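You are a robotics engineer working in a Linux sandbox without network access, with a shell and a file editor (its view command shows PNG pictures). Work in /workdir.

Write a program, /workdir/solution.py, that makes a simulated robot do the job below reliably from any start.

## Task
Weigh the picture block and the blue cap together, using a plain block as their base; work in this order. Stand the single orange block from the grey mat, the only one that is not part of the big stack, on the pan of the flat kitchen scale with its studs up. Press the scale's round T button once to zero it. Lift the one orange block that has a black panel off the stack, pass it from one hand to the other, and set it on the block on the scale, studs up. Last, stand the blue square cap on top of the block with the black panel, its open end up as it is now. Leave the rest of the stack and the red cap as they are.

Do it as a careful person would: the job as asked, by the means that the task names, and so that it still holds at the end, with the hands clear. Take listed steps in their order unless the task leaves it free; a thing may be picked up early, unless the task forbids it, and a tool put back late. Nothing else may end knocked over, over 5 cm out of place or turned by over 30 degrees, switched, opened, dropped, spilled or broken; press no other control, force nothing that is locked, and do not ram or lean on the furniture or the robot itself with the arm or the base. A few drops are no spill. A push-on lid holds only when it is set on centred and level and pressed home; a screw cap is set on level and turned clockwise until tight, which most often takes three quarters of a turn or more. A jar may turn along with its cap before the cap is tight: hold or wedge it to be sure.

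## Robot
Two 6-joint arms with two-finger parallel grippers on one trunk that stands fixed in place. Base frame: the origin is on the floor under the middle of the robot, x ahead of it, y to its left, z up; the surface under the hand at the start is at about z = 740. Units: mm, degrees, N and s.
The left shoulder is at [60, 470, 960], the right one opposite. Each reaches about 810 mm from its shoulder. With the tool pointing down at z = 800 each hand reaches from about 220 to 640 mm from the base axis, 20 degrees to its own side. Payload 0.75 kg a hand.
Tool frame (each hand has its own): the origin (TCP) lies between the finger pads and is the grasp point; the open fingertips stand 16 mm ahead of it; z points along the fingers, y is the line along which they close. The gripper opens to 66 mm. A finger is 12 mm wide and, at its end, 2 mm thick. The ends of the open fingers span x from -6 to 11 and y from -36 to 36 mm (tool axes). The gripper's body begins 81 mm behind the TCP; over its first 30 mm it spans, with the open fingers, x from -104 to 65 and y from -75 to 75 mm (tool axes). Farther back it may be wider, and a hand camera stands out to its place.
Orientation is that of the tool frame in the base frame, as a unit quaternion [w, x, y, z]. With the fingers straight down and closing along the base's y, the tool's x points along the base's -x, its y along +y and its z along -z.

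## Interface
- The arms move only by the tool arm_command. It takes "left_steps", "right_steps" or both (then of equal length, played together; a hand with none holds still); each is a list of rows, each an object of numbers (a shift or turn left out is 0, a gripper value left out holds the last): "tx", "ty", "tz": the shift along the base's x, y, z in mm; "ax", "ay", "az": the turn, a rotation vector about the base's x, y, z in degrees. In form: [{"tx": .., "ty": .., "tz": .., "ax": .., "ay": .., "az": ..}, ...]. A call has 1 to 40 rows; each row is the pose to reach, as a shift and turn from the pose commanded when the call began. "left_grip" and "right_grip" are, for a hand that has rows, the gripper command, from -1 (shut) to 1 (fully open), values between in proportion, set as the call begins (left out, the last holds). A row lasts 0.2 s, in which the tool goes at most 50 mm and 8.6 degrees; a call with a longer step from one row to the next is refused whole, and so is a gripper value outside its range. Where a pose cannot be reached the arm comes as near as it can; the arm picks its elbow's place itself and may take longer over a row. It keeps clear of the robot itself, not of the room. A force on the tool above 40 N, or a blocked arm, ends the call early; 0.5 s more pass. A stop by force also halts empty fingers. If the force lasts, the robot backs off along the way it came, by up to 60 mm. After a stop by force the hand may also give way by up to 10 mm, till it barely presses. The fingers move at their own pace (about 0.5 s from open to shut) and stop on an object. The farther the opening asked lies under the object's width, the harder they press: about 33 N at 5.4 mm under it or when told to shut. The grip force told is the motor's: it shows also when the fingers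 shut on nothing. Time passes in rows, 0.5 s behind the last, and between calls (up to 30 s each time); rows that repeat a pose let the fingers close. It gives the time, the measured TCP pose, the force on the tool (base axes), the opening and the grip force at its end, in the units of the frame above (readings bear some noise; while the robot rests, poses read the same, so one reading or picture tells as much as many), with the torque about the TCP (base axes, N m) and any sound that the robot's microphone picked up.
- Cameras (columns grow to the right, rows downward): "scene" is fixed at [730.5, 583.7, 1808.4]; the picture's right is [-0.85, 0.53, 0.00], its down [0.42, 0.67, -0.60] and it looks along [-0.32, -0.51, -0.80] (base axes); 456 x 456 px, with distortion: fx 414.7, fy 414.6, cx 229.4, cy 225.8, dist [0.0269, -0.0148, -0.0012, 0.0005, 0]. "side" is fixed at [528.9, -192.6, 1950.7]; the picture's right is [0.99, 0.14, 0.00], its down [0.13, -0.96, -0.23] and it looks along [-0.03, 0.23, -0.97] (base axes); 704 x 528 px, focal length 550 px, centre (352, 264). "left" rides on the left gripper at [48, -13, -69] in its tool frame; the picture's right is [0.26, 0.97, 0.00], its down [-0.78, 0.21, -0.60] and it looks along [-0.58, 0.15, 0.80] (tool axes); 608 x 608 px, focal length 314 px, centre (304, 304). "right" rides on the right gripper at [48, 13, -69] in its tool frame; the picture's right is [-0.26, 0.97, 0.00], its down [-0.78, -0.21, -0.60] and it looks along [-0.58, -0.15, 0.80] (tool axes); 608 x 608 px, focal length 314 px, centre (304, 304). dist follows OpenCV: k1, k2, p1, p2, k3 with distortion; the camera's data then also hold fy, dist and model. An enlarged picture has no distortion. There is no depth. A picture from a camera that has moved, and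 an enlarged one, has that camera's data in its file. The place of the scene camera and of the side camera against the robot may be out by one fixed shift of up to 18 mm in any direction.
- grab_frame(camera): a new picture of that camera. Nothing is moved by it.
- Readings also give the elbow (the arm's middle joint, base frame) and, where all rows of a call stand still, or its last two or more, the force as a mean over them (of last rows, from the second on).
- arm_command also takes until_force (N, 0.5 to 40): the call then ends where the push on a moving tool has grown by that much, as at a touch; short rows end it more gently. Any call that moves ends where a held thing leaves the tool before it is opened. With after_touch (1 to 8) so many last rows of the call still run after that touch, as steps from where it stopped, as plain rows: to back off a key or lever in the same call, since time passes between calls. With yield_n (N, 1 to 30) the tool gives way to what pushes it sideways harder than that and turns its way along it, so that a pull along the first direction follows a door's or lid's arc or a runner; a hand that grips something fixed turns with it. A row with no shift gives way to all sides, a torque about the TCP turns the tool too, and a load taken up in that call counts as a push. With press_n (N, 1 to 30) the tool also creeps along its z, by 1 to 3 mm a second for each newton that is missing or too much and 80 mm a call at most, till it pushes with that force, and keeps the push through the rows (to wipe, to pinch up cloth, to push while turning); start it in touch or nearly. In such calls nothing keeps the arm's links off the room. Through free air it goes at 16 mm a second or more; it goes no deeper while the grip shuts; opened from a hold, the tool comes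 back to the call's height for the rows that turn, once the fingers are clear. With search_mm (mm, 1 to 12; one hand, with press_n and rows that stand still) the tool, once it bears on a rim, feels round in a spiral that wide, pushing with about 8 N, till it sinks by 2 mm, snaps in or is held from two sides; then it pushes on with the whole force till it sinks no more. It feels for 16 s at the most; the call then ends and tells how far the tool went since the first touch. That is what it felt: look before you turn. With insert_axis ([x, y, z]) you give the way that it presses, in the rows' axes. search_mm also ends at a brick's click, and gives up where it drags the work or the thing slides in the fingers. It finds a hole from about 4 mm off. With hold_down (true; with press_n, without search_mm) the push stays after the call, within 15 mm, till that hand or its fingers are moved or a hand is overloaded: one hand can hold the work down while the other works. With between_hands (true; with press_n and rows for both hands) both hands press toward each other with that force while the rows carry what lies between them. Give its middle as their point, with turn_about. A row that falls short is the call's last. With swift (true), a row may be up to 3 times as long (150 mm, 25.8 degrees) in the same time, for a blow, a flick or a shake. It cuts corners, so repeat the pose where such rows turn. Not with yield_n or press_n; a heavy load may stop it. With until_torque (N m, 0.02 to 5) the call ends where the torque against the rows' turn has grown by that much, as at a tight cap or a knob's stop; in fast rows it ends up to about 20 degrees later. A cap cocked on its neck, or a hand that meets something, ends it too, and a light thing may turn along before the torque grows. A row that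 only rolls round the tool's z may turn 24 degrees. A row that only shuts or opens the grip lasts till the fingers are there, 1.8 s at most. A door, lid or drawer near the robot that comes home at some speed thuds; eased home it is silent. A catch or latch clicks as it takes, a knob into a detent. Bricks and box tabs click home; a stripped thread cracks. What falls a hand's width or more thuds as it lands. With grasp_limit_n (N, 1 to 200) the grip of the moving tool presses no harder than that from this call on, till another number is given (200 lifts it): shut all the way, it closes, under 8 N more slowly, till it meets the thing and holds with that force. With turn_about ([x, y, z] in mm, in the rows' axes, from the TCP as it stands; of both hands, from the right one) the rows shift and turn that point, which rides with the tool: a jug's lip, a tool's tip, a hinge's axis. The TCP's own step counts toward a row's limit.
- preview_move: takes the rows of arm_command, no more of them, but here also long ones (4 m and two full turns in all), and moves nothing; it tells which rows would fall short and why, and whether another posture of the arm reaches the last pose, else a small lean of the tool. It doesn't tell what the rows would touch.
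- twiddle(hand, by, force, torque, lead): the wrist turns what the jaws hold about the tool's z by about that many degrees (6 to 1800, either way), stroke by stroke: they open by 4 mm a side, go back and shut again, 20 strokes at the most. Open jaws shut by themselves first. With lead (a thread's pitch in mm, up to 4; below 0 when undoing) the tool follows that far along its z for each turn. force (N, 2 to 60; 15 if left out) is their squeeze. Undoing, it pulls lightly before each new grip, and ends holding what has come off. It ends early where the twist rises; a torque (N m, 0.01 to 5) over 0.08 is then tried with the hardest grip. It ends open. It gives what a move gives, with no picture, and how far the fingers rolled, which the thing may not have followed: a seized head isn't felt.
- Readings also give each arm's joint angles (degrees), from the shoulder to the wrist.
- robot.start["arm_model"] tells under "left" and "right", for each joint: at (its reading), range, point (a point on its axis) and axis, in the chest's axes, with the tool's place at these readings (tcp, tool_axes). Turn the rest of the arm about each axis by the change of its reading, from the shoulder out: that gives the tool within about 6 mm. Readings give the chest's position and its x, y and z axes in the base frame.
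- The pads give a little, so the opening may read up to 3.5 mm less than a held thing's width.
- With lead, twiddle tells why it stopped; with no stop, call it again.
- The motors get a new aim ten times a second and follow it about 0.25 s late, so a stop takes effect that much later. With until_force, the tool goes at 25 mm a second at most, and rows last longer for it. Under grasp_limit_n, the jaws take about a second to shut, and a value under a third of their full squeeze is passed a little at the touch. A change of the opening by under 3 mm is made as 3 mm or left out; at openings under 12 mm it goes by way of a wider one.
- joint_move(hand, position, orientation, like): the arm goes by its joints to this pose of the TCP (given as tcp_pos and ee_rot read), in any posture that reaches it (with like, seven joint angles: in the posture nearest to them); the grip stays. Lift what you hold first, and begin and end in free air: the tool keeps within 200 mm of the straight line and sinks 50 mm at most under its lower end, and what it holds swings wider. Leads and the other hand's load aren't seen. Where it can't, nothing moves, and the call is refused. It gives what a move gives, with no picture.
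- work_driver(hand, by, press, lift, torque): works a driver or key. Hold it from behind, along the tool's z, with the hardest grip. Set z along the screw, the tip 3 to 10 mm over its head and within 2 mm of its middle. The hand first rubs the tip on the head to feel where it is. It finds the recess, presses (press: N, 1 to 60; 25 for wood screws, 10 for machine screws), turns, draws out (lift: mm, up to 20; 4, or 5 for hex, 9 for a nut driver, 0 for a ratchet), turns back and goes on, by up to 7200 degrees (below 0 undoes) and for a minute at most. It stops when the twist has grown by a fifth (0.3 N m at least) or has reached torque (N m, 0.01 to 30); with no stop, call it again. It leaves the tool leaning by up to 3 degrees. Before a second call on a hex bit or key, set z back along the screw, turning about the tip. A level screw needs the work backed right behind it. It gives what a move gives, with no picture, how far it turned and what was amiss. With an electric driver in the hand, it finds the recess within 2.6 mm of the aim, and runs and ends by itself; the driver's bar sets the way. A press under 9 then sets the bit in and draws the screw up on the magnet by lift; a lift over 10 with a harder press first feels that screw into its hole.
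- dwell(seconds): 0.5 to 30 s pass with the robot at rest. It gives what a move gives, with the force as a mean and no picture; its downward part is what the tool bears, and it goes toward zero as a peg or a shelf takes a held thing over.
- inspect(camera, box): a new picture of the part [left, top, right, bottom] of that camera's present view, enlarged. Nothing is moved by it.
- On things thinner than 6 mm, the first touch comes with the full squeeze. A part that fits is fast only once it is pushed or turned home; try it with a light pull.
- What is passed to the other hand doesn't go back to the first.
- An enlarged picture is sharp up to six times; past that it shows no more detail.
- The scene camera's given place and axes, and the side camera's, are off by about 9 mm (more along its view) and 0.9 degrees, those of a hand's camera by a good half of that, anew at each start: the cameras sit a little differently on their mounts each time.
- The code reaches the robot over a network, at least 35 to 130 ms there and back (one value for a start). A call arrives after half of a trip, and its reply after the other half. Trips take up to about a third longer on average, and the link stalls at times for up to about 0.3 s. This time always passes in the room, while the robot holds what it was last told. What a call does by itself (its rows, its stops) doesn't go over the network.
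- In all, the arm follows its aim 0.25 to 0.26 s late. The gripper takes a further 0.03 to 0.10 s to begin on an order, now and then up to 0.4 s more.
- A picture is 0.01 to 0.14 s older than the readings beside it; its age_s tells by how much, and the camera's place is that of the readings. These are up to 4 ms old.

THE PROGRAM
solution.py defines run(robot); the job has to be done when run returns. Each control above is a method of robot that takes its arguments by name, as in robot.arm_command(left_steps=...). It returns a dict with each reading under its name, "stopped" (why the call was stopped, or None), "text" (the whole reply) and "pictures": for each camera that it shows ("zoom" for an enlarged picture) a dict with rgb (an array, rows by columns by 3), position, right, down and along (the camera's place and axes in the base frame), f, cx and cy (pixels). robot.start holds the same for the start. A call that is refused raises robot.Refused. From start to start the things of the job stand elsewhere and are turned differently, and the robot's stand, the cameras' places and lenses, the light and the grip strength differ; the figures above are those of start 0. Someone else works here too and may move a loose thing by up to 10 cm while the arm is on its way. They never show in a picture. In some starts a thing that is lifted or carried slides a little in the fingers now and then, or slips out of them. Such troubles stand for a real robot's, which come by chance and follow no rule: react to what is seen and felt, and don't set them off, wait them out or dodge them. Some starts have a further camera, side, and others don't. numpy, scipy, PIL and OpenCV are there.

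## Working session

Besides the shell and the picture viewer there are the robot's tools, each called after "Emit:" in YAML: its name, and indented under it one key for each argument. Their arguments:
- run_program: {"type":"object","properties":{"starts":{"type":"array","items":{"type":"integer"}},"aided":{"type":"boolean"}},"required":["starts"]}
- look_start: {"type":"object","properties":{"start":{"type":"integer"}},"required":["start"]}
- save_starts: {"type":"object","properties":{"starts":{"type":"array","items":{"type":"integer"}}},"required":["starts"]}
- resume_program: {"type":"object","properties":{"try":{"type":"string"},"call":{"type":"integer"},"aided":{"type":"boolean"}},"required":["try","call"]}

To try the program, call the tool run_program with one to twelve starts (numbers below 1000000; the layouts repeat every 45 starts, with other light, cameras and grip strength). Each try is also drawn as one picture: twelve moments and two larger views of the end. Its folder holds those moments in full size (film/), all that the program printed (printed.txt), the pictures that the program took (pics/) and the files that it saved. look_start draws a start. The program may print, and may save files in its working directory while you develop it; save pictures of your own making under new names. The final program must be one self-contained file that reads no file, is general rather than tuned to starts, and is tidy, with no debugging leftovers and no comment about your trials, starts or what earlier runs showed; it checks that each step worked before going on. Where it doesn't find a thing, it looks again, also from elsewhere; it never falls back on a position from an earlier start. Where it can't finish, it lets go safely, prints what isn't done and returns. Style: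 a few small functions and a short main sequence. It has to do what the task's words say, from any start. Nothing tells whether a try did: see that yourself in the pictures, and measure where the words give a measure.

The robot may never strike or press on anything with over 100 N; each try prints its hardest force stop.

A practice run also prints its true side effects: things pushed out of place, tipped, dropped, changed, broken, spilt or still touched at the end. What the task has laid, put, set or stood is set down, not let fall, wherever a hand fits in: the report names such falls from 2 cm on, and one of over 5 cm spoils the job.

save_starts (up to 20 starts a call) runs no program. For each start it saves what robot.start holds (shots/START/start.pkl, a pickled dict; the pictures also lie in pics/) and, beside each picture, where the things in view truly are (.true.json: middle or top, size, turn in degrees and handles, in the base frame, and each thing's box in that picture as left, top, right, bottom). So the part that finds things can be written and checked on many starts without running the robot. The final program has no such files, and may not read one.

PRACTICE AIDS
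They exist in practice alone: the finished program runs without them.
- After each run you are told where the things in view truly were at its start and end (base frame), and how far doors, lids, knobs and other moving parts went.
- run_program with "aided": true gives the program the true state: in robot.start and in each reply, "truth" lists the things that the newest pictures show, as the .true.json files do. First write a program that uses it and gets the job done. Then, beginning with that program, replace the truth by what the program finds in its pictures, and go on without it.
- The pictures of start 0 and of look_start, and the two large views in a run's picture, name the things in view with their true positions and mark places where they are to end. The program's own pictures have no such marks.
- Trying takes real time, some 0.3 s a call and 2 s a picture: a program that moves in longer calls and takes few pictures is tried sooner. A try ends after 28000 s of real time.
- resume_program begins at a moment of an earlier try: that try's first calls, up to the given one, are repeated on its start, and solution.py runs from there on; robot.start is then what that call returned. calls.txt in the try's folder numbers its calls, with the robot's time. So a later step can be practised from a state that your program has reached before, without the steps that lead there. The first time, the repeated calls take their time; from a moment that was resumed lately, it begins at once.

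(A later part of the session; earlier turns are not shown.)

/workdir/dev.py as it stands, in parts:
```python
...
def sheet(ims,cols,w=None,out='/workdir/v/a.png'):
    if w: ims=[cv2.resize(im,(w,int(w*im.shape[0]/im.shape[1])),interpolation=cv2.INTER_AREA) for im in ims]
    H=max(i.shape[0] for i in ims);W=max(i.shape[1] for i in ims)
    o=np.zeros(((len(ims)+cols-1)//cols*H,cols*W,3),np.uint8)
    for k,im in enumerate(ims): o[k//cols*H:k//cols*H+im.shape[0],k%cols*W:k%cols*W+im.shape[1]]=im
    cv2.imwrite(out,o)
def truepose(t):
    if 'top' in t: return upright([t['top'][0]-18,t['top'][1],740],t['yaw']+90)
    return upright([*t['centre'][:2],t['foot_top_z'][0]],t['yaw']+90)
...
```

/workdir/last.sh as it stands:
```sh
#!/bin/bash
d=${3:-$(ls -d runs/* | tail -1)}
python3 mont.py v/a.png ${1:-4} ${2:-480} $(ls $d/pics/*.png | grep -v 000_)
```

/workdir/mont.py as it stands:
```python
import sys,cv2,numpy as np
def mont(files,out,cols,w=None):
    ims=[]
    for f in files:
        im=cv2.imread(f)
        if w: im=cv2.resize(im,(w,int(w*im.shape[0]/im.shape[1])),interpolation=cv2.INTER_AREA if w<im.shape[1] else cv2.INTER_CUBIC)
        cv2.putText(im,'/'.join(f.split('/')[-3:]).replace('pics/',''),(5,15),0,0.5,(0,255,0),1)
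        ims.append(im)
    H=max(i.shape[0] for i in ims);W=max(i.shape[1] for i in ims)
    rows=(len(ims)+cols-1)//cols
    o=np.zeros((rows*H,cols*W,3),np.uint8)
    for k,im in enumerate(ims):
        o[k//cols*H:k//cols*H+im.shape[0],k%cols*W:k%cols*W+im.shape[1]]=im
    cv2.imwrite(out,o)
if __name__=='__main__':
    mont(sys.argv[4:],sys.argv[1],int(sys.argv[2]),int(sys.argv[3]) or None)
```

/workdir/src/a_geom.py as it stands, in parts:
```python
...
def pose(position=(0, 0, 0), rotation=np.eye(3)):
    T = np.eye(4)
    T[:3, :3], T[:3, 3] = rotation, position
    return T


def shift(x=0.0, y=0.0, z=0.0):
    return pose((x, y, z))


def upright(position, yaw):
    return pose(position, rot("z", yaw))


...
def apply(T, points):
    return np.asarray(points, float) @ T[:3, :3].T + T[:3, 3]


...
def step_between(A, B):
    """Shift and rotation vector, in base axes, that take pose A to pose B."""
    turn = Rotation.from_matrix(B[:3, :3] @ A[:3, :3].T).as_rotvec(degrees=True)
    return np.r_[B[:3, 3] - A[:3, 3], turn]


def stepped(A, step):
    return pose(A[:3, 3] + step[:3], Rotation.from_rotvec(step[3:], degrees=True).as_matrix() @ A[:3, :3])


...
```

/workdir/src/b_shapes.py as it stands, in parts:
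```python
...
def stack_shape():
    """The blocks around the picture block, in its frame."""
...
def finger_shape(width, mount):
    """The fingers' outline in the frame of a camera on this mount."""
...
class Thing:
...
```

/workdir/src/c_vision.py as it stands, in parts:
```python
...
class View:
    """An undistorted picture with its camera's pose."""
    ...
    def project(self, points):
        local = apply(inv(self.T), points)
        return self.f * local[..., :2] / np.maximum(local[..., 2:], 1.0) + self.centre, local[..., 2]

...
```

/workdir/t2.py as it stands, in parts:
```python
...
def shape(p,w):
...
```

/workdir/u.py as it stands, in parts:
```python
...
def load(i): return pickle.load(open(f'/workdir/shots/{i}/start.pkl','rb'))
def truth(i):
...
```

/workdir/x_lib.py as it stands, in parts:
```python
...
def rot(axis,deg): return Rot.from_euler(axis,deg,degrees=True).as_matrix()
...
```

Emit:
run_program:
  starts: [2,8]
  aided: true

```text
start 2: the program ran to its end; ended at 130 s after 148 calls; force stops 0; side effects: none; picture: runs/008_start2/film.png
truly, at the start (base frame, mm): block middle [617.0, -308.0, 803.0], turned 20.0 degrees; scale pan top [348.0, 149.0, 758.0], turned -90.0 degrees; scale tare button middle [244.0, 94.0, 759.0], slid to -0.0 (shut 0.0, open 2.0); star block middle [694.0, 283.0, 962.0], turned -93.0 degrees; cap marker middle [318.0, -177.0, 787.0], turned 103.0 degrees; cap marker middle [340.0, 369.0, 787.0], turned -90.0 degrees
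truly, at the end (base frame, mm): block middle [617.0, -308.0, 803.0], turned 20.0 degrees; scale pan top [348.0, 149.0, 758.0], turned -90.0 degrees; scale tare button middle [244.0, 94.0, 759.0], slid to -0.0 (shut 0.0, open 2.0); star block middle [694.0, 283.0, 962.0], turned -93.0 degrees; cap marker middle [318.0, -177.0, 787.0], turned 103.0 degrees; scale middle [330.0, 149.0, 749.0], turned -90.0 degrees; cap marker middle [340.0, 369.0, 787.0], turned -90.0 degrees; block middle [693.0, 283.0, 860.0], turned -93.0 degrees
truly, parts that move: scale tare button slides from 0 (shut) to 2 (open) mm: -0 at the start, -0 to -0 on the way, -0 at the end

start 8: the program ran to its end; ended at 126 s after 148 calls; force stops 0; side effects: none; picture: runs/008_start8/film.png
truly, at the start (base frame, mm): block middle [667.0, -342.0, 803.0], turned -160.0 degrees; scale pan top [351.0, 0.0, 758.0], turned -90.0 degrees; scale tare button middle [247.0, -55.0, 759.0], slid to -0.0 (shut 0.0, open 2.0); star block middle [744.0, 233.0, 962.0], turned -93.0 degrees; cap marker middle [381.0, -264.0, 787.0], turned -16.0 degrees
truly, at the end (base frame, mm): block middle [667.0, -342.0, 803.0], turned -160.0 degrees; scale pan top [351.0, 0.0, 758.0], turned -90.0 degrees; scale tare button middle [247.0, -55.0, 759.0], slid to -0.0 (shut 0.0, open 2.0); star block middle [744.0, 233.0, 962.0], turned -93.0 degrees; cap marker middle [381.0, -264.0, 787.0], turned -16.0 degrees; scale middle [333.0, 0.0, 749.0], turned -90.0 degrees; cap marker middle [343.0, 220.0, 787.0], turned -90.0 degrees
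truly, parts that move: scale tare button slides from 0 (shut) to 2 (open) mm: -0 at the start, -0 to -0 on the way, -0 at the end
```

```bash
cd /workdir; cat > t4.py <<'E'
import pickle,numpy as np
np.set_printoptions(precision=2,suppress=True,linewidth=170)
for s in (2,8):
    L=pickle.load(open(f'runs/008_start{s}/log.pkl','rb'))
    i=0
    while i<len(L):
        tag,qc,qm,F,t,st=L[i]
        if isinstance(tag,str): print(s,tag,qc,qm-qc,F);i+=1;continue
        j=tag;print('  j',j,np.array([e[2][j]-e[1][j] for e in L[i:i+12]]),'others',np.abs(np.delete(L[i+7][2]-L[i-1][2],j)).max().round(2));i+=12
E
python3 t4.py
```

```text
2 go [22.2  14.32 92.99 -0.43 62.7   2.37] [ 0.1  -0.32  0.21 -0.27  0.1   0.43] [-0.3, -0.8, 4.9]
  j 0 [-0.1  0.4  0.4  0.4  0.3  0.4  0.2  0.2 -0.1 -0.1 -0.1 -0. ] others 0.6
  j 1 [-0.62 -0.02  0.58  1.18  1.78  1.68  1.78  1.58  0.78  0.18 -0.42 -0.42] others 0.5
  j 2 [0.21 0.91 0.81 1.11 1.21 1.21 1.21 1.41 0.71 0.21 0.41 0.41] others 0.2
  j 3 [-0.57  0.13  0.23  0.23  0.13  0.33  0.13  0.03 -0.47 -0.07 -0.37 -0.17] others 0.4
  j 4 [-0.8 -0.2  0.   0.1 -0.3  0.2 -0.1 -0.1 -0.9 -0.5 -0.7 -0.8] others 0.1
  j 5 [-0.37  0.33  0.53  0.33  0.23  0.33  0.23  0.33 -0.37 -0.17 -0.07 -0.17] others 0.4
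2 dwell [22.2  14.32 92.99 -0.43 62.7   2.37] [-0.   -0.02  0.81 -0.07 -0.4  -0.17] [0.1, -0.3, 2.0]
2 go [ 54.45  18.18  90.32  70.38  19.9  -77.91] [-0.05  0.02  0.88  0.72  0.   -0.59] [-8.3, -13.1, 1.7]
  j 0 [-0.15  0.15  0.15  0.25  0.25  0.05  0.25  0.25 -0.05 -0.15 -0.05 -0.15] others 2.3
  j 1 [-0.38  0.32  0.92  1.52  2.12  2.32  2.22  2.32  1.72  1.02  0.42 -0.08] others 1.4
  j 2 [0.18 0.78 1.18 1.18 1.58 1.28 1.48 1.38 0.78 0.58 0.48 0.48] others 0.7
  j 3 [2.62 2.32 2.92 1.62 1.62 1.92 2.22 2.62 2.02 1.52 1.32 2.92] others 0.7
  j 4 [-0.6  0.4  0.5 -0.1  0.1  0.2  0.2 -0.1 -0.2  0.1 -0.7 -0.4] others 0.7
  j 5 [-3.49 -2.29 -1.89 -2.69 -2.49 -2.39 -1.59 -0.49 -2.09 -1.99 -2.59 -2.99] others 1.4
2 dwell [ 54.45  18.18  90.32  70.38  19.9  -77.91] [-0.05  0.52  0.78  2.52 -0.2  -2.99] [-0.6, -0.8, 1.7]
8 go [22.2  14.32 92.99 -0.43 62.7   2.37] [-0.1  -0.62  0.41  0.13  0.    0.13] [0.9, -0.9, 5.4]
  j 0 [-0.2  0.3  0.1  0.2  0.3  0.2  0.3  0.3 -0.1 -0.1 -0.1 -0.1] others 0.7
  j 1 [-0.62 -0.02  0.58  1.18  1.58  1.68  1.78  1.78  1.08  0.48 -0.12 -0.62] others 0.2
  j 2 [0.41 1.01 1.11 1.31 1.11 1.31 1.21 1.21 0.61 0.41 0.51 0.51] others 0.4
  j 3 [-0.47  0.23  0.43  0.13  0.33  0.03  0.33  0.33 -0.27 -0.27  0.03 -0.37] others 0.3
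  j 4 [-0.8  0.  -0.5 -0.1 -0.2  0.2 -0.2 -0.5 -0.9 -1.  -0.7 -1. ] others 0.4
  j 5 [-0.17  0.33  0.63  0.13  0.23  0.13  0.43  0.23 -0.17 -0.37 -0.07 -0.37] others 0.5
8 dwell [22.2  14.32 92.99 -0.43 62.7   2.37] [-0.   -0.02  0.91  0.03 -0.5  -0.37] [-0.2, 0.6, 2.4]
8 go [ 54.45  18.18  90.32  70.38  19.9  -77.91] [-0.25  0.02  0.98  0.72  0.4  -0.79] [-8.1, -12.8, 1.5]
  j 0 [-0.15  0.15  0.25  0.25  0.25  0.15  0.05  0.25 -0.05 -0.05 -0.15 -0.05] others 1.0
  j 1 [0.02 0.62 1.22 1.82 2.42 2.32 2.32 2.22 1.62 1.02 0.42 0.02] others 0.5
  j 2 [0.28 0.98 1.18 1.28 1.28 1.08 1.28 1.58 0.78 0.38 0.28 0.18] others 0.5
  j 3 [2.72 2.02 2.12 1.42 2.52 1.92 2.32 1.92 1.92 2.22 2.42 2.92] others 0.4
  j 4 [-0.5  0.3 -0.2  0.2  0.3  0.4  0.7  0.  -0.3 -0.1 -0.1 -0.1] others 0.7
  j 5 [-2.59 -1.49 -2.59 -1.69 -2.59 -1.59 -2.49 -2.59 -1.99 -1.89 -2.69 -2.29] others 1.0
8 dwell [ 54.45  18.18  90.32  70.38  19.9  -77.91] [-0.05  0.42  0.78  2.62  0.   -2.59] [1.9, 1.8, 1.6]
```

```bash
cd /workdir; for d in runs/003_start5 runs/004_start24 runs/005_start24 runs/006_start24; do echo $d; ls $d/pics | grep png | tr '\n' ' '; done; ./last.sh 4 400 runs/005_start24
```

```text
runs/003_start5
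000_left.png 000_right.png 000_scene.png 000_side.png 001_zoom.png 002_zoom.png 003_zoom.png 004_zoom.png 005_zoom.png 006_zoom.png 007_zoom.png 008_zoom.png 011_right.png runs/004_start24
000_left.png 000_right.png 000_scene.png 000_side.png 004_right.png 007_right.png 010_right.png 011_zoom.png 012_zoom.png runs/005_start24
000_left.png 000_right.png 000_scene.png 000_side.png 007_right.png 008_zoom.png 011_right.png 012_zoom.png 014_right.png 016_zoom.png 018_right.png 021_right.png 023_right.png 026_right.png 029_left.png 030_scene.png 031_side.png 033_left.png runs/006_start24
000_left.png 000_right.png 000_scene.png 000_side.png 006_left.png 007_zoom.png 011_zoom.png 012_right.png 014_right.png 016_right.png 017_zoom.png 018_zoom.png 
```

View /workdir/v/a.png

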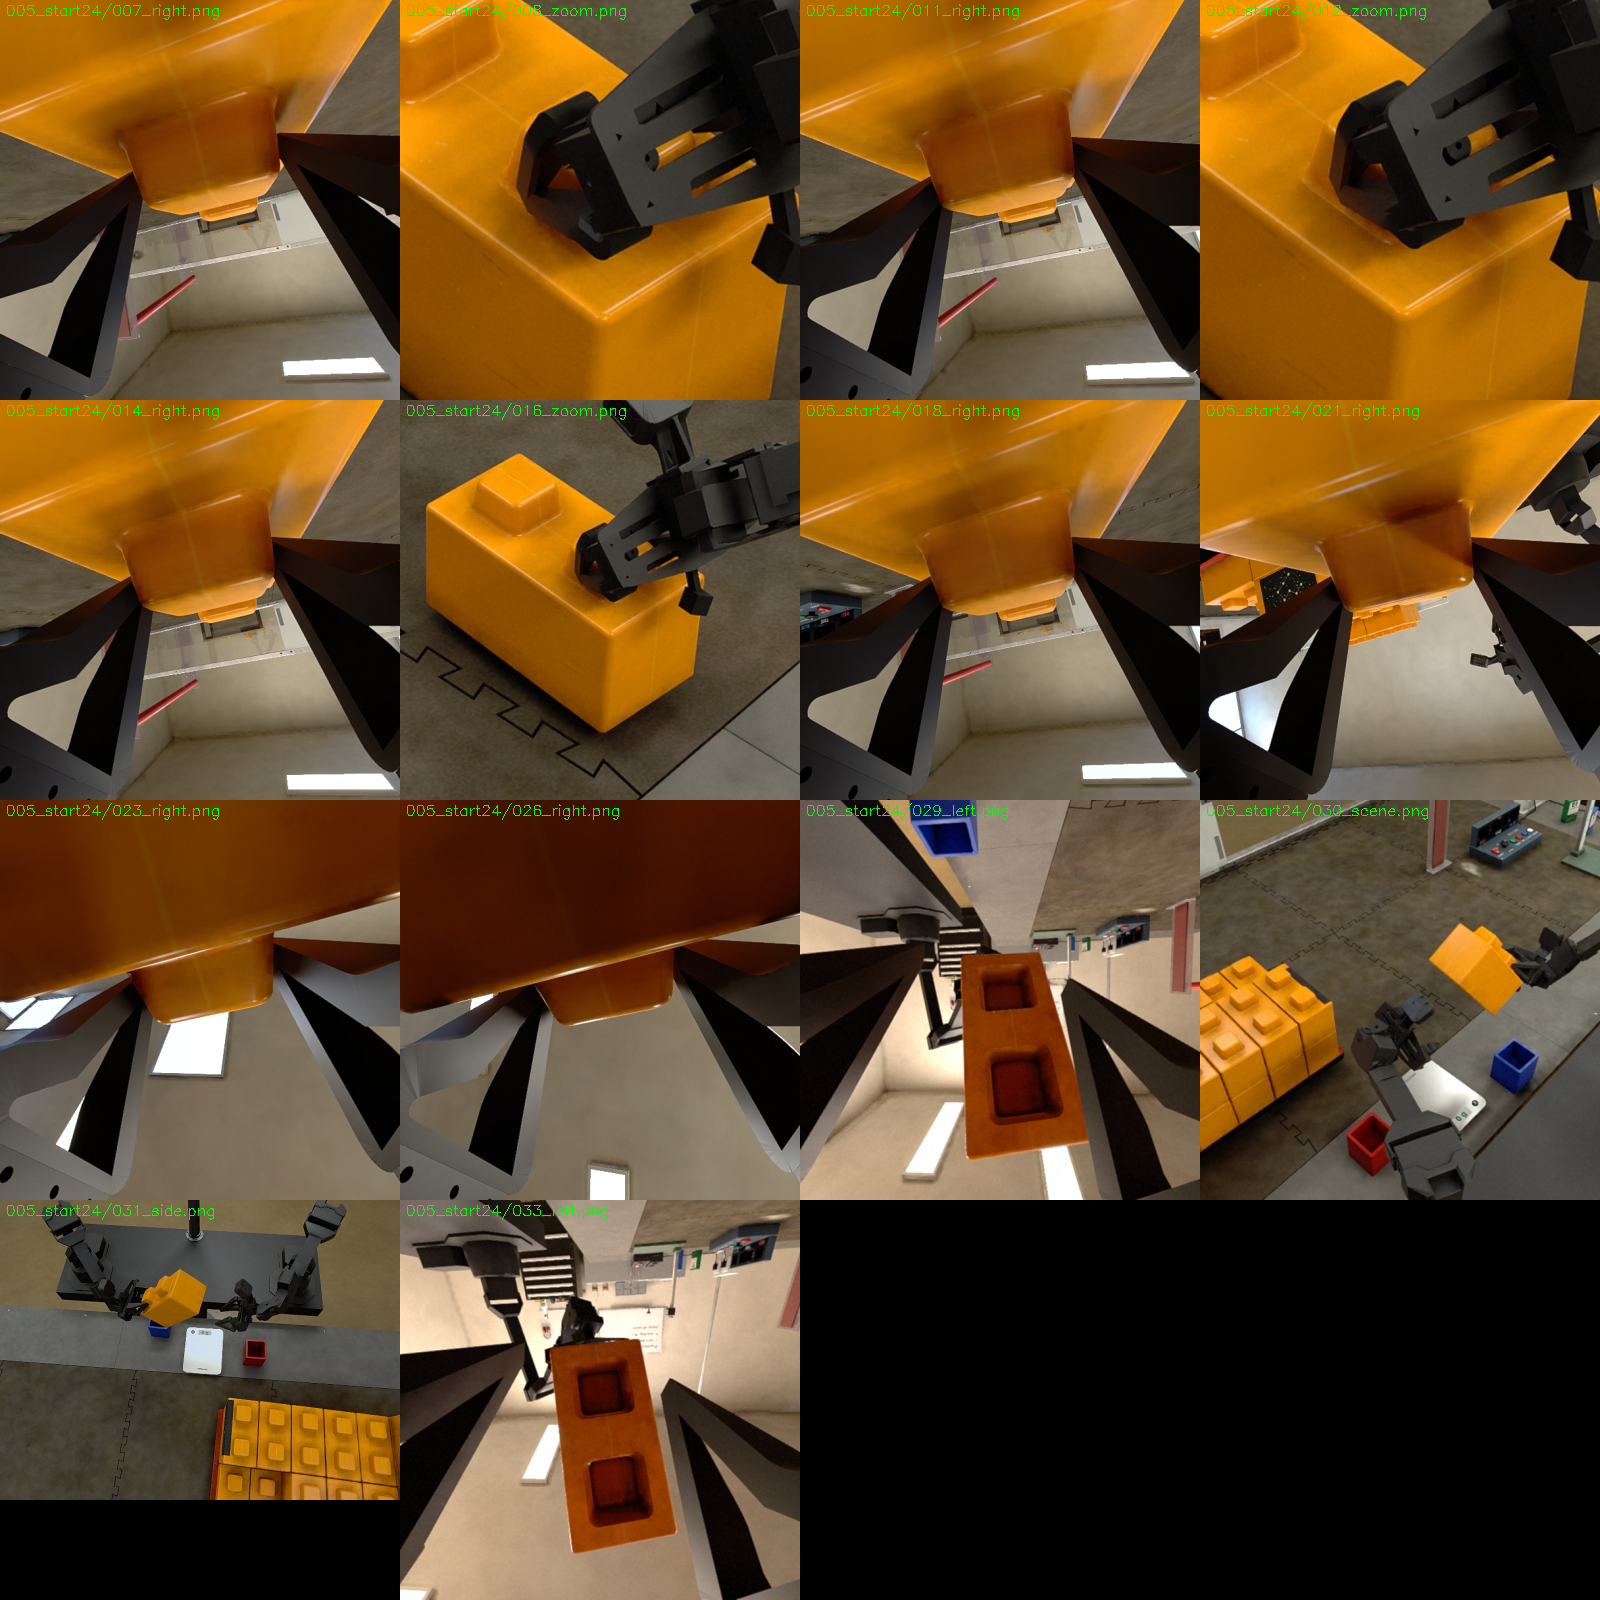

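```bash
cd /workdir; ./last.sh 4 400 runs/006_start24; cat runs/006_start24/printed.txt | cut -c1-200 | head -30
```

```text
go right [47. 30. 58. -0. 92. 47.]
right t 4.0 pos [ 398.  -101.7  997.5] err [-2.  -1.7 -2.5] [-0.6  0.3 -0. ] F [-3.5, -5.5, 0.7] w 65.9 0.0 None []
right t 5.1 pos [399.6 -99.7 999.3] err [-0.4  0.3 -0.7] [-0.2 -0.2 -0. ] F [-9.0, -9.4, -1.9] w 65.9 0.1 None []
go left [-16.   1. 106. -57.  67. 110.]
left t 12.5 pos [ 399.   217.5 1050.5] err [-1.2  2.5  1.8] [-0.1  0.3  0.1] F [1.2, 1.3, 5.9] w 65.9 0.1 None []
[[-9.99992e-01  3.99998e-06  3.99998e-03  4.00000e+02]
 [-3.99998e-06  9.99998e-01 -1.99999e-03 -9.94000e+01]
 [-3.99998e-03 -1.99999e-03 -9.99990e-01  9.99100e+02]
 [ 0.00000e+00  0.00000e+00  0.00000e+00  1.00000e+00]]
go right [ 47.  30.  58.   0.  92. -43.]
right t 19.0 pos [ 399.4  -98.5 1000.5] err [-0.6  1.5  0.5] [0.2 1.4 0. ] F [-14.3, -14.7, -5.7] w 65.9 0.0 None []
right t 20.0 pos [ 402.3 -100.3  995. ] err [ 2.3 -0.3 -5. ] [-0.5  0.6  0. ] F [8.2, 8.8, 6.1] w 65.9 0.0 None []
[[ 4.80120990e-05 -9.99935984e-01 -1.13148513e-02  4.02300000e+02]
 [-9.99963991e-01  4.80120990e-05 -8.48613851e-03 -1.00300000e+02]
 [ 8.48613851e-03  1.13148513e-02 -9.99899975e-01  9.95000000e+02]
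 [ 0.00000000e+00  0.00000000e+00  0.00000000e+00  1.00000000e+00]]
right t 21.9 pos [ 401.9 -100.7  994.2] err [-0.4 -0.4 -0.8] [0. 0. 0.] F [6.4, 6.1, 2.7] w 33.0 0.0 None []
right t 23.6 pos [ 401.9 -100.8  994.2] err [ 0.  -0.1  0. ] [-0.1 -0.1  0. ] F [2.9, 1.2, 0.3] w 0.0 26.1 None []
```

View /workdir/v/a.png

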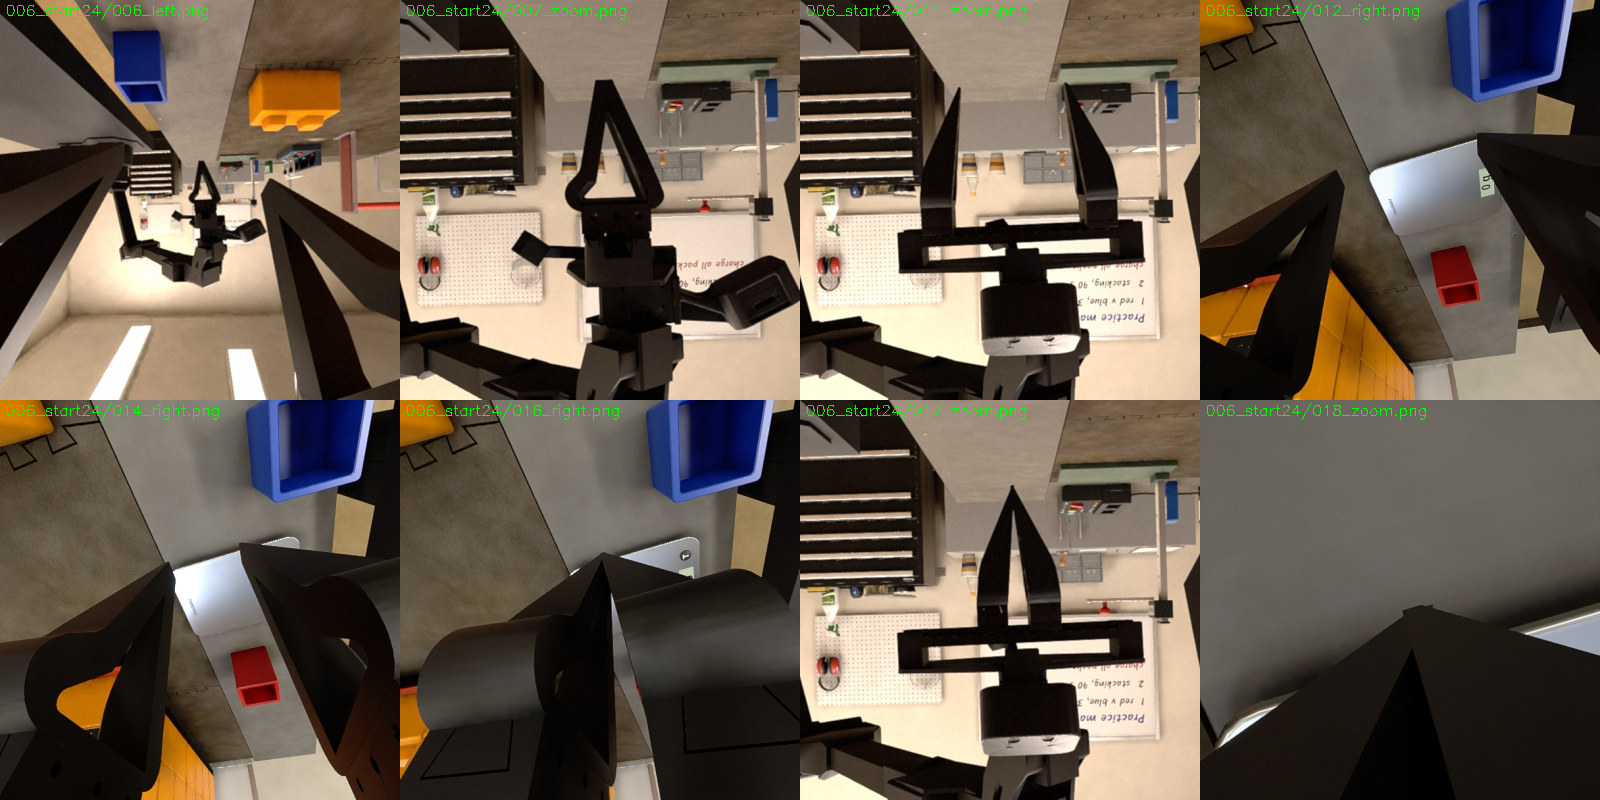

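```bash
cd /workdir; cat > src/d_kin.py <<'E'
# ---------------------------------------------------------------- kinematics and clearance

SHOULDER = {"left": np.array([60, 470, 960.0]), "right": np.array([60, -470, 960.0])}
UPPER_ARM, FOREARM, HAND, CRANK = 305.9, 300.0, 199.7, 11.25
LOWEST, HIGHEST = np.array([(-175, -104, 18, -175, -105, -175), (175, 70, 178, 175, 126, 175)])
FINGERTIP = np.array([4.5, 0, 16])
OPEN = 66.0


def links_at(hand, q):
    """Elbow positions and tool poses for rows of joint angles."""
    q = np.atleast_2d(q)
    upper, lower = (rot("ZY", np.c_[q[:, 0], q[:, 1] + pitch]) for pitch in (CRANK, q[:, 2]))
    elbow, T = SHOULDER[hand] + UPPER_ARM * upper[..., 2], np.tile(np.eye(4), (len(q), 1, 1))
    T[:, :3, :3] = lower @ rot("ZYZ", q[:, 3:])
    T[:, :3, 3] = elbow + FOREARM * lower[..., 2] + HAND * T[:, :3, 2]
    return elbow, T


def joints_at(hand, poses):
    """Both sets of joint angles for each tool pose; out of reach, the arm is stretched straight."""
    T = np.reshape(poses, (-1, 4, 4))
    wrist = T[:, :3, 3] - HAND * T[:, :3, 2] - SHOULDER[hand]
    span, azimuth = norm(wrist, axis=1), np.arctan2(wrist[:, 1], wrist[:, 0])
    pitch = np.arccos(wrist[:, 2] / span)
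    rise, fall = (np.arccos(np.clip((a * a + span ** 2 - b * b) / (2 * a * span), -1, 1))
                  for a, b in ((UPPER_ARM, FOREARM), (FOREARM, UPPER_ARM)))
    M = rot("ZY", np.degrees(np.c_[azimuth, pitch + fall])).transpose(0, 2, 1) @ T[:, :3, :3]
    q = np.degrees(np.c_[azimuth, pitch - rise, rise + fall, np.arctan2(M[:, 1, 2], M[:, 0, 2]),
                         np.arccos(M[:, 2, 2].clip(-1, 1)), np.arctan2(M[:, 2, 1], -M[:, 2, 0])])
    q += (0, -CRANK, CRANK, 0, 0, 0)
    return np.stack([q, (q * (1, 1, 1, 1, -1, 1) + (180, 180, 180, 0, 180, 0)) % 360 - 180], 1)


def leeway(q):
    """Degrees left to the nearest joint limit."""
    return np.minimum(q - LOWEST, HIGHEST - q).min(-1)


def straight(*poses, mm=20.0, degrees=4.0):
    """Poses at short intervals along straight lines through the given ones."""
    line = [poses[0]]
    for A, B in zip(poses, poses[1:]):
        step = step_between(A, B)
        count = int(max(norm(step[:3]) / mm, norm(step[3:]) / degrees)) + 1
        line += [stepped(A, step * k / count) for k in range(1, count + 1)]
    return line


def trace(hand, poses, q):
    """Joint angles along the poses, going on from q without a flip of the wrist."""
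    path = []
    for pair in joints_at(hand, poses):
        pair = q + (pair - q + 180) % 360 - 180
        q = pair[np.abs(pair - q).sum(1).argmin()]
        path.append(q)
    return np.array(path)


def sweep(*postures, degrees=3.0):
    """Joint angles at short intervals through the given postures."""
    legs = [np.linspace(a, b, int(np.abs(b - a).max() / degrees) + 2)[1:] for a, b in zip(postures, postures[1:])]
    return np.vstack([postures[0]] + legs)


def gripper_hull(width):
    """Balls (x, y, z, radius) that outline the gripper in the tool frame."""
    sections = [(16, -0.4, 9.3, 0, 2), (-5, -8, 13.5, 2, 10), (-30, -17, 19, 4, 22), (-50, -26, 31, 6, 24)]
    fingers = [(x, side * (width / 2 + y), z, 0) for z, *edges in sections
               for x, y, side in product(edges[:2], edges[2:], (-1, 1))]
    rail = product((-14, 14), np.linspace(-63, 63, 5), [-96], [16])
    cameras = [(55, -13, -77, 12), (55, 13, -77, 12), (-55, 0, -118, 18), (-88, 0, -114, 27)]
    return np.array([*fingers, *rail, *cameras, *product([0], [0], (-140, -170, -200), [42])])


def arm_balls(hand, q, hull):
    """The balls of a hull and of the forearm in the base frame, for rows of joint angles."""
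    elbow, T = links_at(hand, q)
    wrist = T[:, :3, 3] - HAND * T[:, :3, 2]
    forearm = np.linspace(elbow, wrist, 6, endpoint=False, axis=1)
    centres = np.concatenate([hull[:, :3] @ T[:, :3, :3].transpose(0, 2, 1) + T[:, None, :3, 3], forearm], 1)
    return centres.reshape(-1, 3), np.tile(np.r_[hull[:, 3], [40] * 6], len(T))


def bulk(thing):
    """Points spread through a thing's main box, in its frame."""
    corners = thing.shape.corners[0]
    return np.array(list(product(*(np.linspace(a, b, int((b - a) / 35) + 2)
                                   for a, b in zip(corners.min(0), corners.max(0))))))


def clearance(centres, radii, things, enough=40.0):
    """The least distance from the balls to the table and the things, counted up to `enough`."""
    least = min(enough, (centres[:, 2] - radii).min() - TABLE)
    for thing in things:
        local = apply(inv(thing.T), centres)
        for planes, corners in zip(thing.shape.planes, thing.shape.corners):
            beyond = np.maximum(corners.min(0) - local, local - corners.max(0))
            near = beyond.max(1) < radii + least
            if near.any():
                depth = (local[near] @ planes[:, :3].T - planes[:, 3]).max(1)
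                outside = norm(beyond[near].clip(0), axis=1)
                least = min(least, (np.where(outside > 0, np.maximum(depth, outside), depth) - radii[near]).min())
    return least


E
python3 - <<'E'
import sys; sys.path.insert(0,'/workdir')
from dev import *
q=np.array([[20,10,80,30,-40,100.],[-20,-10,100,-130,60,10]])
e,T=links_at('right',q);print(joints_at('right',T))
import time
t=time.time()
for i in range(100): joints_at('right',T[0])
print(time.time()-t)
st=Thing('s',stack_shape(),upright((700,250,899),-3))
t=time.time()
qs=sweep(np.array([0,-16,80,0,116,0.]),np.array([-20,30,60,30,40,100.]))
print(len(qs),clearance(*arm_balls('left',qs,gripper_hull(66)),[st]),time.time()-t)
E
```

```text
[[[  20.   10.   80. -150.   40.  -80.]
  [  20.   10.   80.   30.  -40.  100.]]

 [[ -20.  -10.  100. -130.   60.   10.]
  [ -20.  -10.  100.   50.  -60. -170.]]]
0.006005764007568359
35 27.383256617750703 0.0053234100341796875
```

```bash
cd /workdir; cat > src/e_arm.py <<'E'
# ---------------------------------------------------------------- an arm

FRICTION = np.array([0.17, 1.0, 0.38, 0.25, 0.33, 0.25])
ROW_KEYS = ("tx", "ty", "tz", "ax", "ay", "az")


class Setback(Exception):
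    """Something did not go as planned."""


class Arm:
    """One arm. Its true tool pose is the pose that is read, times an error that its camera measures."""

    def __init__(self, cell, hand):
        self.cell, self.hand = cell, hand
        self.error, self.lead = np.eye(4), np.zeros(6)
        self.held, self.hold = None, None
        self.given_mount = inv(self.read_pose) @ View(cell.robot.start["pictures"][hand], hand).T
        self.mount, self.finger_views = self.given_mount, []

    def reading(self, name):
        return self.cell.readings[f"{self.hand}_{name}"]

    @property
    def read_pose(self):
        w, x, y, z = self.reading("ee_rot")
        return pose(self.reading("tcp_pos"), Rotation.from_quat([x, y, z, w]).as_matrix())

    @property
    def T(self):
        return self.read_pose @ self.error

    @property
    def width(self):
        return self.reading("gripper_width")

    @property
    def q(self):
        side = -1 if self.hand == "left" else 1
        q = np.delete(self.reading("joint angles"), 2) * (side, 1, 1, side, 1, side)
        exact = trace(self.hand, [self.read_pose], q)[0]
        return exact if np.abs(exact - q).max() < 5 else q

    def command(self, steps, **options):
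        rows = [dict(zip(ROW_KEYS, map(float, step))) for step in steps]
        self.cell.readings = self.cell.robot.arm_command(**{f"{self.hand}_steps": rows}, **options)
        if self.held:
            self.held.T = self.T @ self.hold
        return self.cell.readings["stopped"]

    def follow(self, path):
        """Plays joint angles as rows, each joint led by as much as its friction holds it back."""
        aims = [path[0] + self.lead]
        for before, q in zip(path, path[1:]):
            self.lead = np.clip(self.lead + 6 * (q - before), -FRICTION, FRICTION)
            aims.append(q + self.lead)
        poses = straight(*links_at(self.hand, aims)[1], mm=45, degrees=8)
        for first in range(0, len(poses) - 1, 40):
            stopped = self.command([step_between(poses[first], T) for T in poses[first + 1:first + 41]])
            if stopped:
                raise Setback(f"the {self.hand} arm was stopped: {stopped}")

    def line(self, *poses, mm=20.0):
        """Joint angles that take the tool straight through true poses."""
        read = [self.read_pose] + [T @ inv(self.error) for T in poses]
        return trace(self.hand, straight(*read, mm=mm, degrees=mm / 5), self.q)

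    def glide(self, *poses, mm=20.0):
        self.follow(self.line(*poses, mm=mm))

    def settle(self, T, tolerance=1.0, mm=20.0):
        """Goes straight to a true pose and corrects until the readings agree with it."""
        for _ in range(5):
            distance, angle = gap(self.T, T)
            if distance < tolerance and angle < tolerance:
                return
            self.glide(T, mm=mm)

    def open(self, width=OPEN):
        self.held = None
        self.command([np.zeros(6)], **{f"{self.hand}_grip": 2 * width / OPEN - 1})

    def view(self):
        """A picture from the hand's camera, placed by where it sees the fingers."""
        picture = self.cell.robot.grab_frame(camera=self.hand)["pictures"][self.hand]
        if self.width > OPEN - 2:
            self.find_mount(View(picture, self.hand))
        view = View(picture, self.hand)
        view.T = self.T @ self.mount
        for side in (-1, 1):
            finger = gripper_hull(self.width)[:32, :3]
            outline_px = view.project(apply(self.T, finger[side * finger[:, 1] >= self.width / 2]))[0]
            hull = cv2.convexHull(np.rint(outline_px).astype(np.int32))
            cv2.fillConvexPoly(view.free, hull, 0)
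            cv2.polylines(view.free, [hull], True, 0, 7)
        return view

    def find_mount(self, view):
        view.T = np.eye(4)
        self.finger_views = self.finger_views[-4:] + [view]
        shape, results = finger_shape(OPEN, self.given_mount), []
        for start in (inv(self.mount) @ self.given_mount, np.eye(4), *(shift(*v) for v in 5 * np.eye(3)),
                      *(shift(*v) for v in -5 * np.eye(3))):
            fingers = Thing("fingers", shape, start)
            count = fit([fingers], self.finger_views, {fingers: [4, 4, 4, 0.35, 0.35, 0.35]}, reach=8)[0][1]
            results.append((count, self.given_mount @ inv(fingers.T)))
        self.mount = max(results, key=lambda result: result[0])[1]


E
cat > t5.py <<'E'
from dev import *
import pickle,time
class R: pass
for s in (1,2,5,7,13,19,21,25):
    log=pickle.load(open(f'runs/007_start{s}/log.pkl','rb'))
    st=load(s)
    cell=R();cell.robot=R();cell.robot.start=st;cell.readings=st
    for h in ('left','right'):
        a=Arm(cell,h);out=[];t=time.time()
        for p in [st['pictures'][h]]+[e['p'] for e in log if e['h']==h and e['w']>60 and e['tag']!='finger'][:3]:
            a.find_mount(View(p,h));out.append(step_between(a.given_mount,a.mount)[:3])
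        print(s,h,*out,step_between(a.given_mount,a.mount)[3:],round(time.time()-t,1))
E
python3 t5.py
```

```text
1 left [ 3.1 -0.9 -5.1] [ 3.2 -0.9 -5.1] [ 3.2 -0.8 -5.1] [ 3.3 -0.9 -5.1] [ 0.1 -0.2 -0.3] 0.9
1 right [-1.2  1.9 -9.9] [ -1.    1.8 -10. ] [-0.9  1.8 -9.9] [ -1.    1.8 -10. ] [-0.  -0.3 -0.1] 0.9
2 left [-7.2 -1.7  3.4] [-7.2 -1.7  3.5] [-7.3 -1.8  3.5] [-7.2 -1.7  3.5] [ 0.1 -0.  -0.1] 0.9
2 right [ 0.9  4.  -3.9] [ 0.8  4.1 -3.8] [ 0.7  4.2 -3.7] [ 0.6  4.3 -3.8] [0.1 0.2 0.2] 0.9
5 left [ 6.2 -0.8  2.6] [ 6.1 -0.6  2.6] [ 6.1 -0.6  2.6] [ 6.1 -0.6  2.5] [ 0.2  0.3 -0. ] 1.0
5 right [-4.5 -2.7  5.5] [-4.5 -2.7  5.5] [-4.6 -2.6  5.5] [-4.7 -2.5  5.5] [ 0.4  0.1 -0.1] 1.0
7 left [ 2.5 -9.2  1.9] [ 2.5 -9.2  2.1] [ 2.5 -9.2  2.1] [ 2.4 -9.2  2.1] [ 0.1  0.1 -0. ] 0.9
7 right [ 1.1 -4.2  5. ] [ 1.2 -4.1  5.2] [ 1.3 -4.1  5.3] [ 1.3 -4.1  5.4] [ 0.1 -0.4  0. ] 1.0
13 left [ 7.7  0.  -2.5] [ 7.8  0.  -3. ] [ 7.8  0.  -3.2] [ 7.9  0.1 -3.1] [ 0.2  0.1 -0.2] 1.0
13 right [3.5 2.  1.1] [3.3 2.  1. ] [3.2 2.1 0.9] [3.  2.2 0.9] [0.2 0.6 0. ] 1.0
19 left [ 7.4  5.6 -3. ] [ 7.5  5.6 -3.1] [ 7.5  5.6 -3.1] [ 7.6  5.6 -3.2] [ 0.  -0.  -0.1] 0.9
19 right [-1.6  1.8 -1.5] [-1.5  1.8 -1.8] [-1.4  1.8 -1.9] [-1.5  1.8 -2. ] [ 0.2  0.1 -0.2] 1.0
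21 left [-4.6 -1.2  7. ] [-4.6 -1.2  7.2] [-4.5 -1.2  7.2] [-4.6 -1.2  7.2] [-0.  -0.1  0.1] 1.1
21 right [ 1.8 -1.6 -4.4] [ 1.9 -1.5 -4.3] [ 2.  -1.4 -4.2] [ 1.9 -1.5 -4.3] [ 0.2 -0.2 -0.1] 1.1
25 left [-5.2 -2.6  5.9] [-5.1 -2.4  5.5] [-5.1 -2.3  5.4] [-5.1 -2.1  5.2] [0.4 0.3 0.1] 1.0
25 right [-0.3 -0.9  2.7] [-0.4 -0.7  2.8] [-0.4 -0.7  2.7] [-0.3 -0.8  2.6] [-0.1  0.1  0.3] 0.9
```

```bash
cd /workdir; python3 - <<'E'
import re
p='src/e_arm.py';s=open(p).read()
s=s.replace('''        self.given_mount = inv(self.read_pose) @ View(cell.robot.start["pictures"][hand], hand).T
        self.mount, self.finger_views = self.given_mount, []
''','''        self.mount, self.mount_share = None, -1.0
        self.find_mount(cell.robot.start["pictures"][hand])
''')
s=s.replace('''        if self.width > OPEN - 2:
            self.find_mount(View(picture, self.hand))
''','''        if self.width > OPEN - 2 and self.mount_share < 0.9:
            self.find_mount(picture)
''')
s=s[:s.index('    def find_mount')]+'''    def find_mount(self, picture):
        """Finds the camera's true place on the hand from the outline of the open fingers."""
        view = View(picture, self.hand)
        given, view.T = inv(self.read_pose) @ view.T, np.eye(4)
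        shape = finger_shape(OPEN, given)
        for start in np.vstack([np.zeros(3), 5 * np.eye(3), -5 * np.eye(3)]):
            fingers = Thing("fingers", shape, shift(*start))
            share = fit([fingers], [view], {fingers: [4, 4, 4, 0.35, 0.35, 0.35]}, reach=8)[0][0]
            if share > self.mount_share:
                self.mount, self.mount_share = given @ inv(fingers.T), share


'''
open(p,'w').write(s)
E
cat > t5.py <<'E'
from dev import *
class R: pass
for s in range(30):
    st=load(s)
    cell=R();cell.robot=R();cell.robot.start=st;cell.readings=st
    o=[]
    for h in ('left','right'):
        a=Arm(cell,h);g=inv(a.read_pose)@View(st['pictures'][h],h).T
        o+=[step_between(g,a.mount)[:3],round(a.mount_share,2)]
    print(s,*o)
E
python3 t5.py
```

```text
0 [ 0.3 -0.7 -6.4] 0.99 [ 3.2 -1.8  1.6] 1.0
1 [ 3.1 -0.9 -5.1] 1.0 [-1.2  1.9 -9.9] 1.0
2 [-7.2 -1.7  3.4] 0.98 [ 0.9  4.  -3.9] 1.0
3 [2.2 0.  1.3] 0.96 [0.4 4.2 1. ] 1.0
4 [ 4.6 -2.6 -2.1] 0.97 [-1.3 -6.4  3.4] 1.0
5 [ 6.2 -0.8  2.6] 0.97 [-4.5 -2.7  5.5] 1.0
6 [ 5.  -4.8  3.5] 0.98 [-3.7  0.4  3.5] 1.0
7 [ 2.5 -9.2  1.9] 0.97 [ 1.1 -4.2  5. ] 0.98
8 [ 5.1 -1.7 -2. ] 0.96 [-6.1  2.6  9.9] 1.0
9 [4.7 0.2 0.9] 0.98 [ 0.   2.6 -3.3] 1.0
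10 [ 3.  -0.6 -0.2] 0.96 [ 1.3  2.7 -1.9] 1.0
11 [-3.8 -2.3 10.3] 0.97 [3.8 3.  3.5] 0.99
12 [ 4.7  1.5 -3.1] 0.98 [-0.3  1.3 -9. ] 1.0
13 [ 7.7  0.  -2.5] 0.99 [3.5 2.  1.1] 1.0
14 [ 10.9  -5.6 -10.8] 0.95 [13.5  4.3 -3.4] 1.0
15 [-1.   3.6  2.9] 0.97 [-9.8  2.1 -1.4] 0.73
16 [ 5.1  1.8 -3.5] 0.98 [-4.   2.2  0.5] 0.97
17 [-3.  -2.7 -3.2] 0.96 [-2.3  1.5 -1. ] 1.0
18 [-2.8 -0.2  9.2] 0.98 [-1.1  9.4 -0.2] 1.0
19 [ 7.4  5.6 -3. ] 0.99 [-1.6  1.8 -1.5] 1.0
20 [-3.8  4.1  2.9] 0.76 [ 3.4 -4.5 -6.1] 0.98
21 [-4.6 -1.2  7. ] 0.98 [ 1.8 -1.6 -4.4] 1.0
22 [-2.2  2.7  4.5] 0.97 [ 2.7  3.4 -0.5] 0.99
23 [ 4.6 -3.7 -1.2] 0.96 [-2.3 -0.4  3.6] 1.0
24 [-0.   0.5  1.9] 0.98 [-0.5 -5.4 -3.4] 1.0
25 [-5.2 -2.6  5.9] 0.99 [-0.3 -0.9  2.7] 1.0
26 [-1.2 -0.9 -6.2] 0.96 [-3.6 -2.8  6.1] 1.0
27 [ 3.8 -2.2 -0.6] 0.98 [ 4.6  2.5 -2.7] 1.0
28 [ 5.6  1.8 -8.9] 0.98 [-0.5 -1.7  2.2] 0.99
29 [ 4.4 -3.8 -2.2] 0.99 [-4.1 -2.3 12.2] 0.99
```

```bash
cd /workdir; cat > t6.py <<'E'
from dev import *
ims=[]
for s in range(30):
    st=load(s);T=truepose(truth(s)['pan'])
    for c in ('scene','side'):
        v=View(st['pictures'][c],c);p,d=v.project(T[:3,3]);r=int(190*v.f/d)
        im=cv2.getRectSubPix(st['pictures'][c]['rgb'],(2*r,2*r),tuple(map(float,p)))[:,:,::-1]
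        im=cv2.resize(im,(150,150),interpolation=cv2.INTER_CUBIC);cv2.putText(im,str(s),(2,12),0,.45,(0,255,0));ims.append(im)
sheet(ims,10)
E
python3 t6.py
```

```text
(no output)
```

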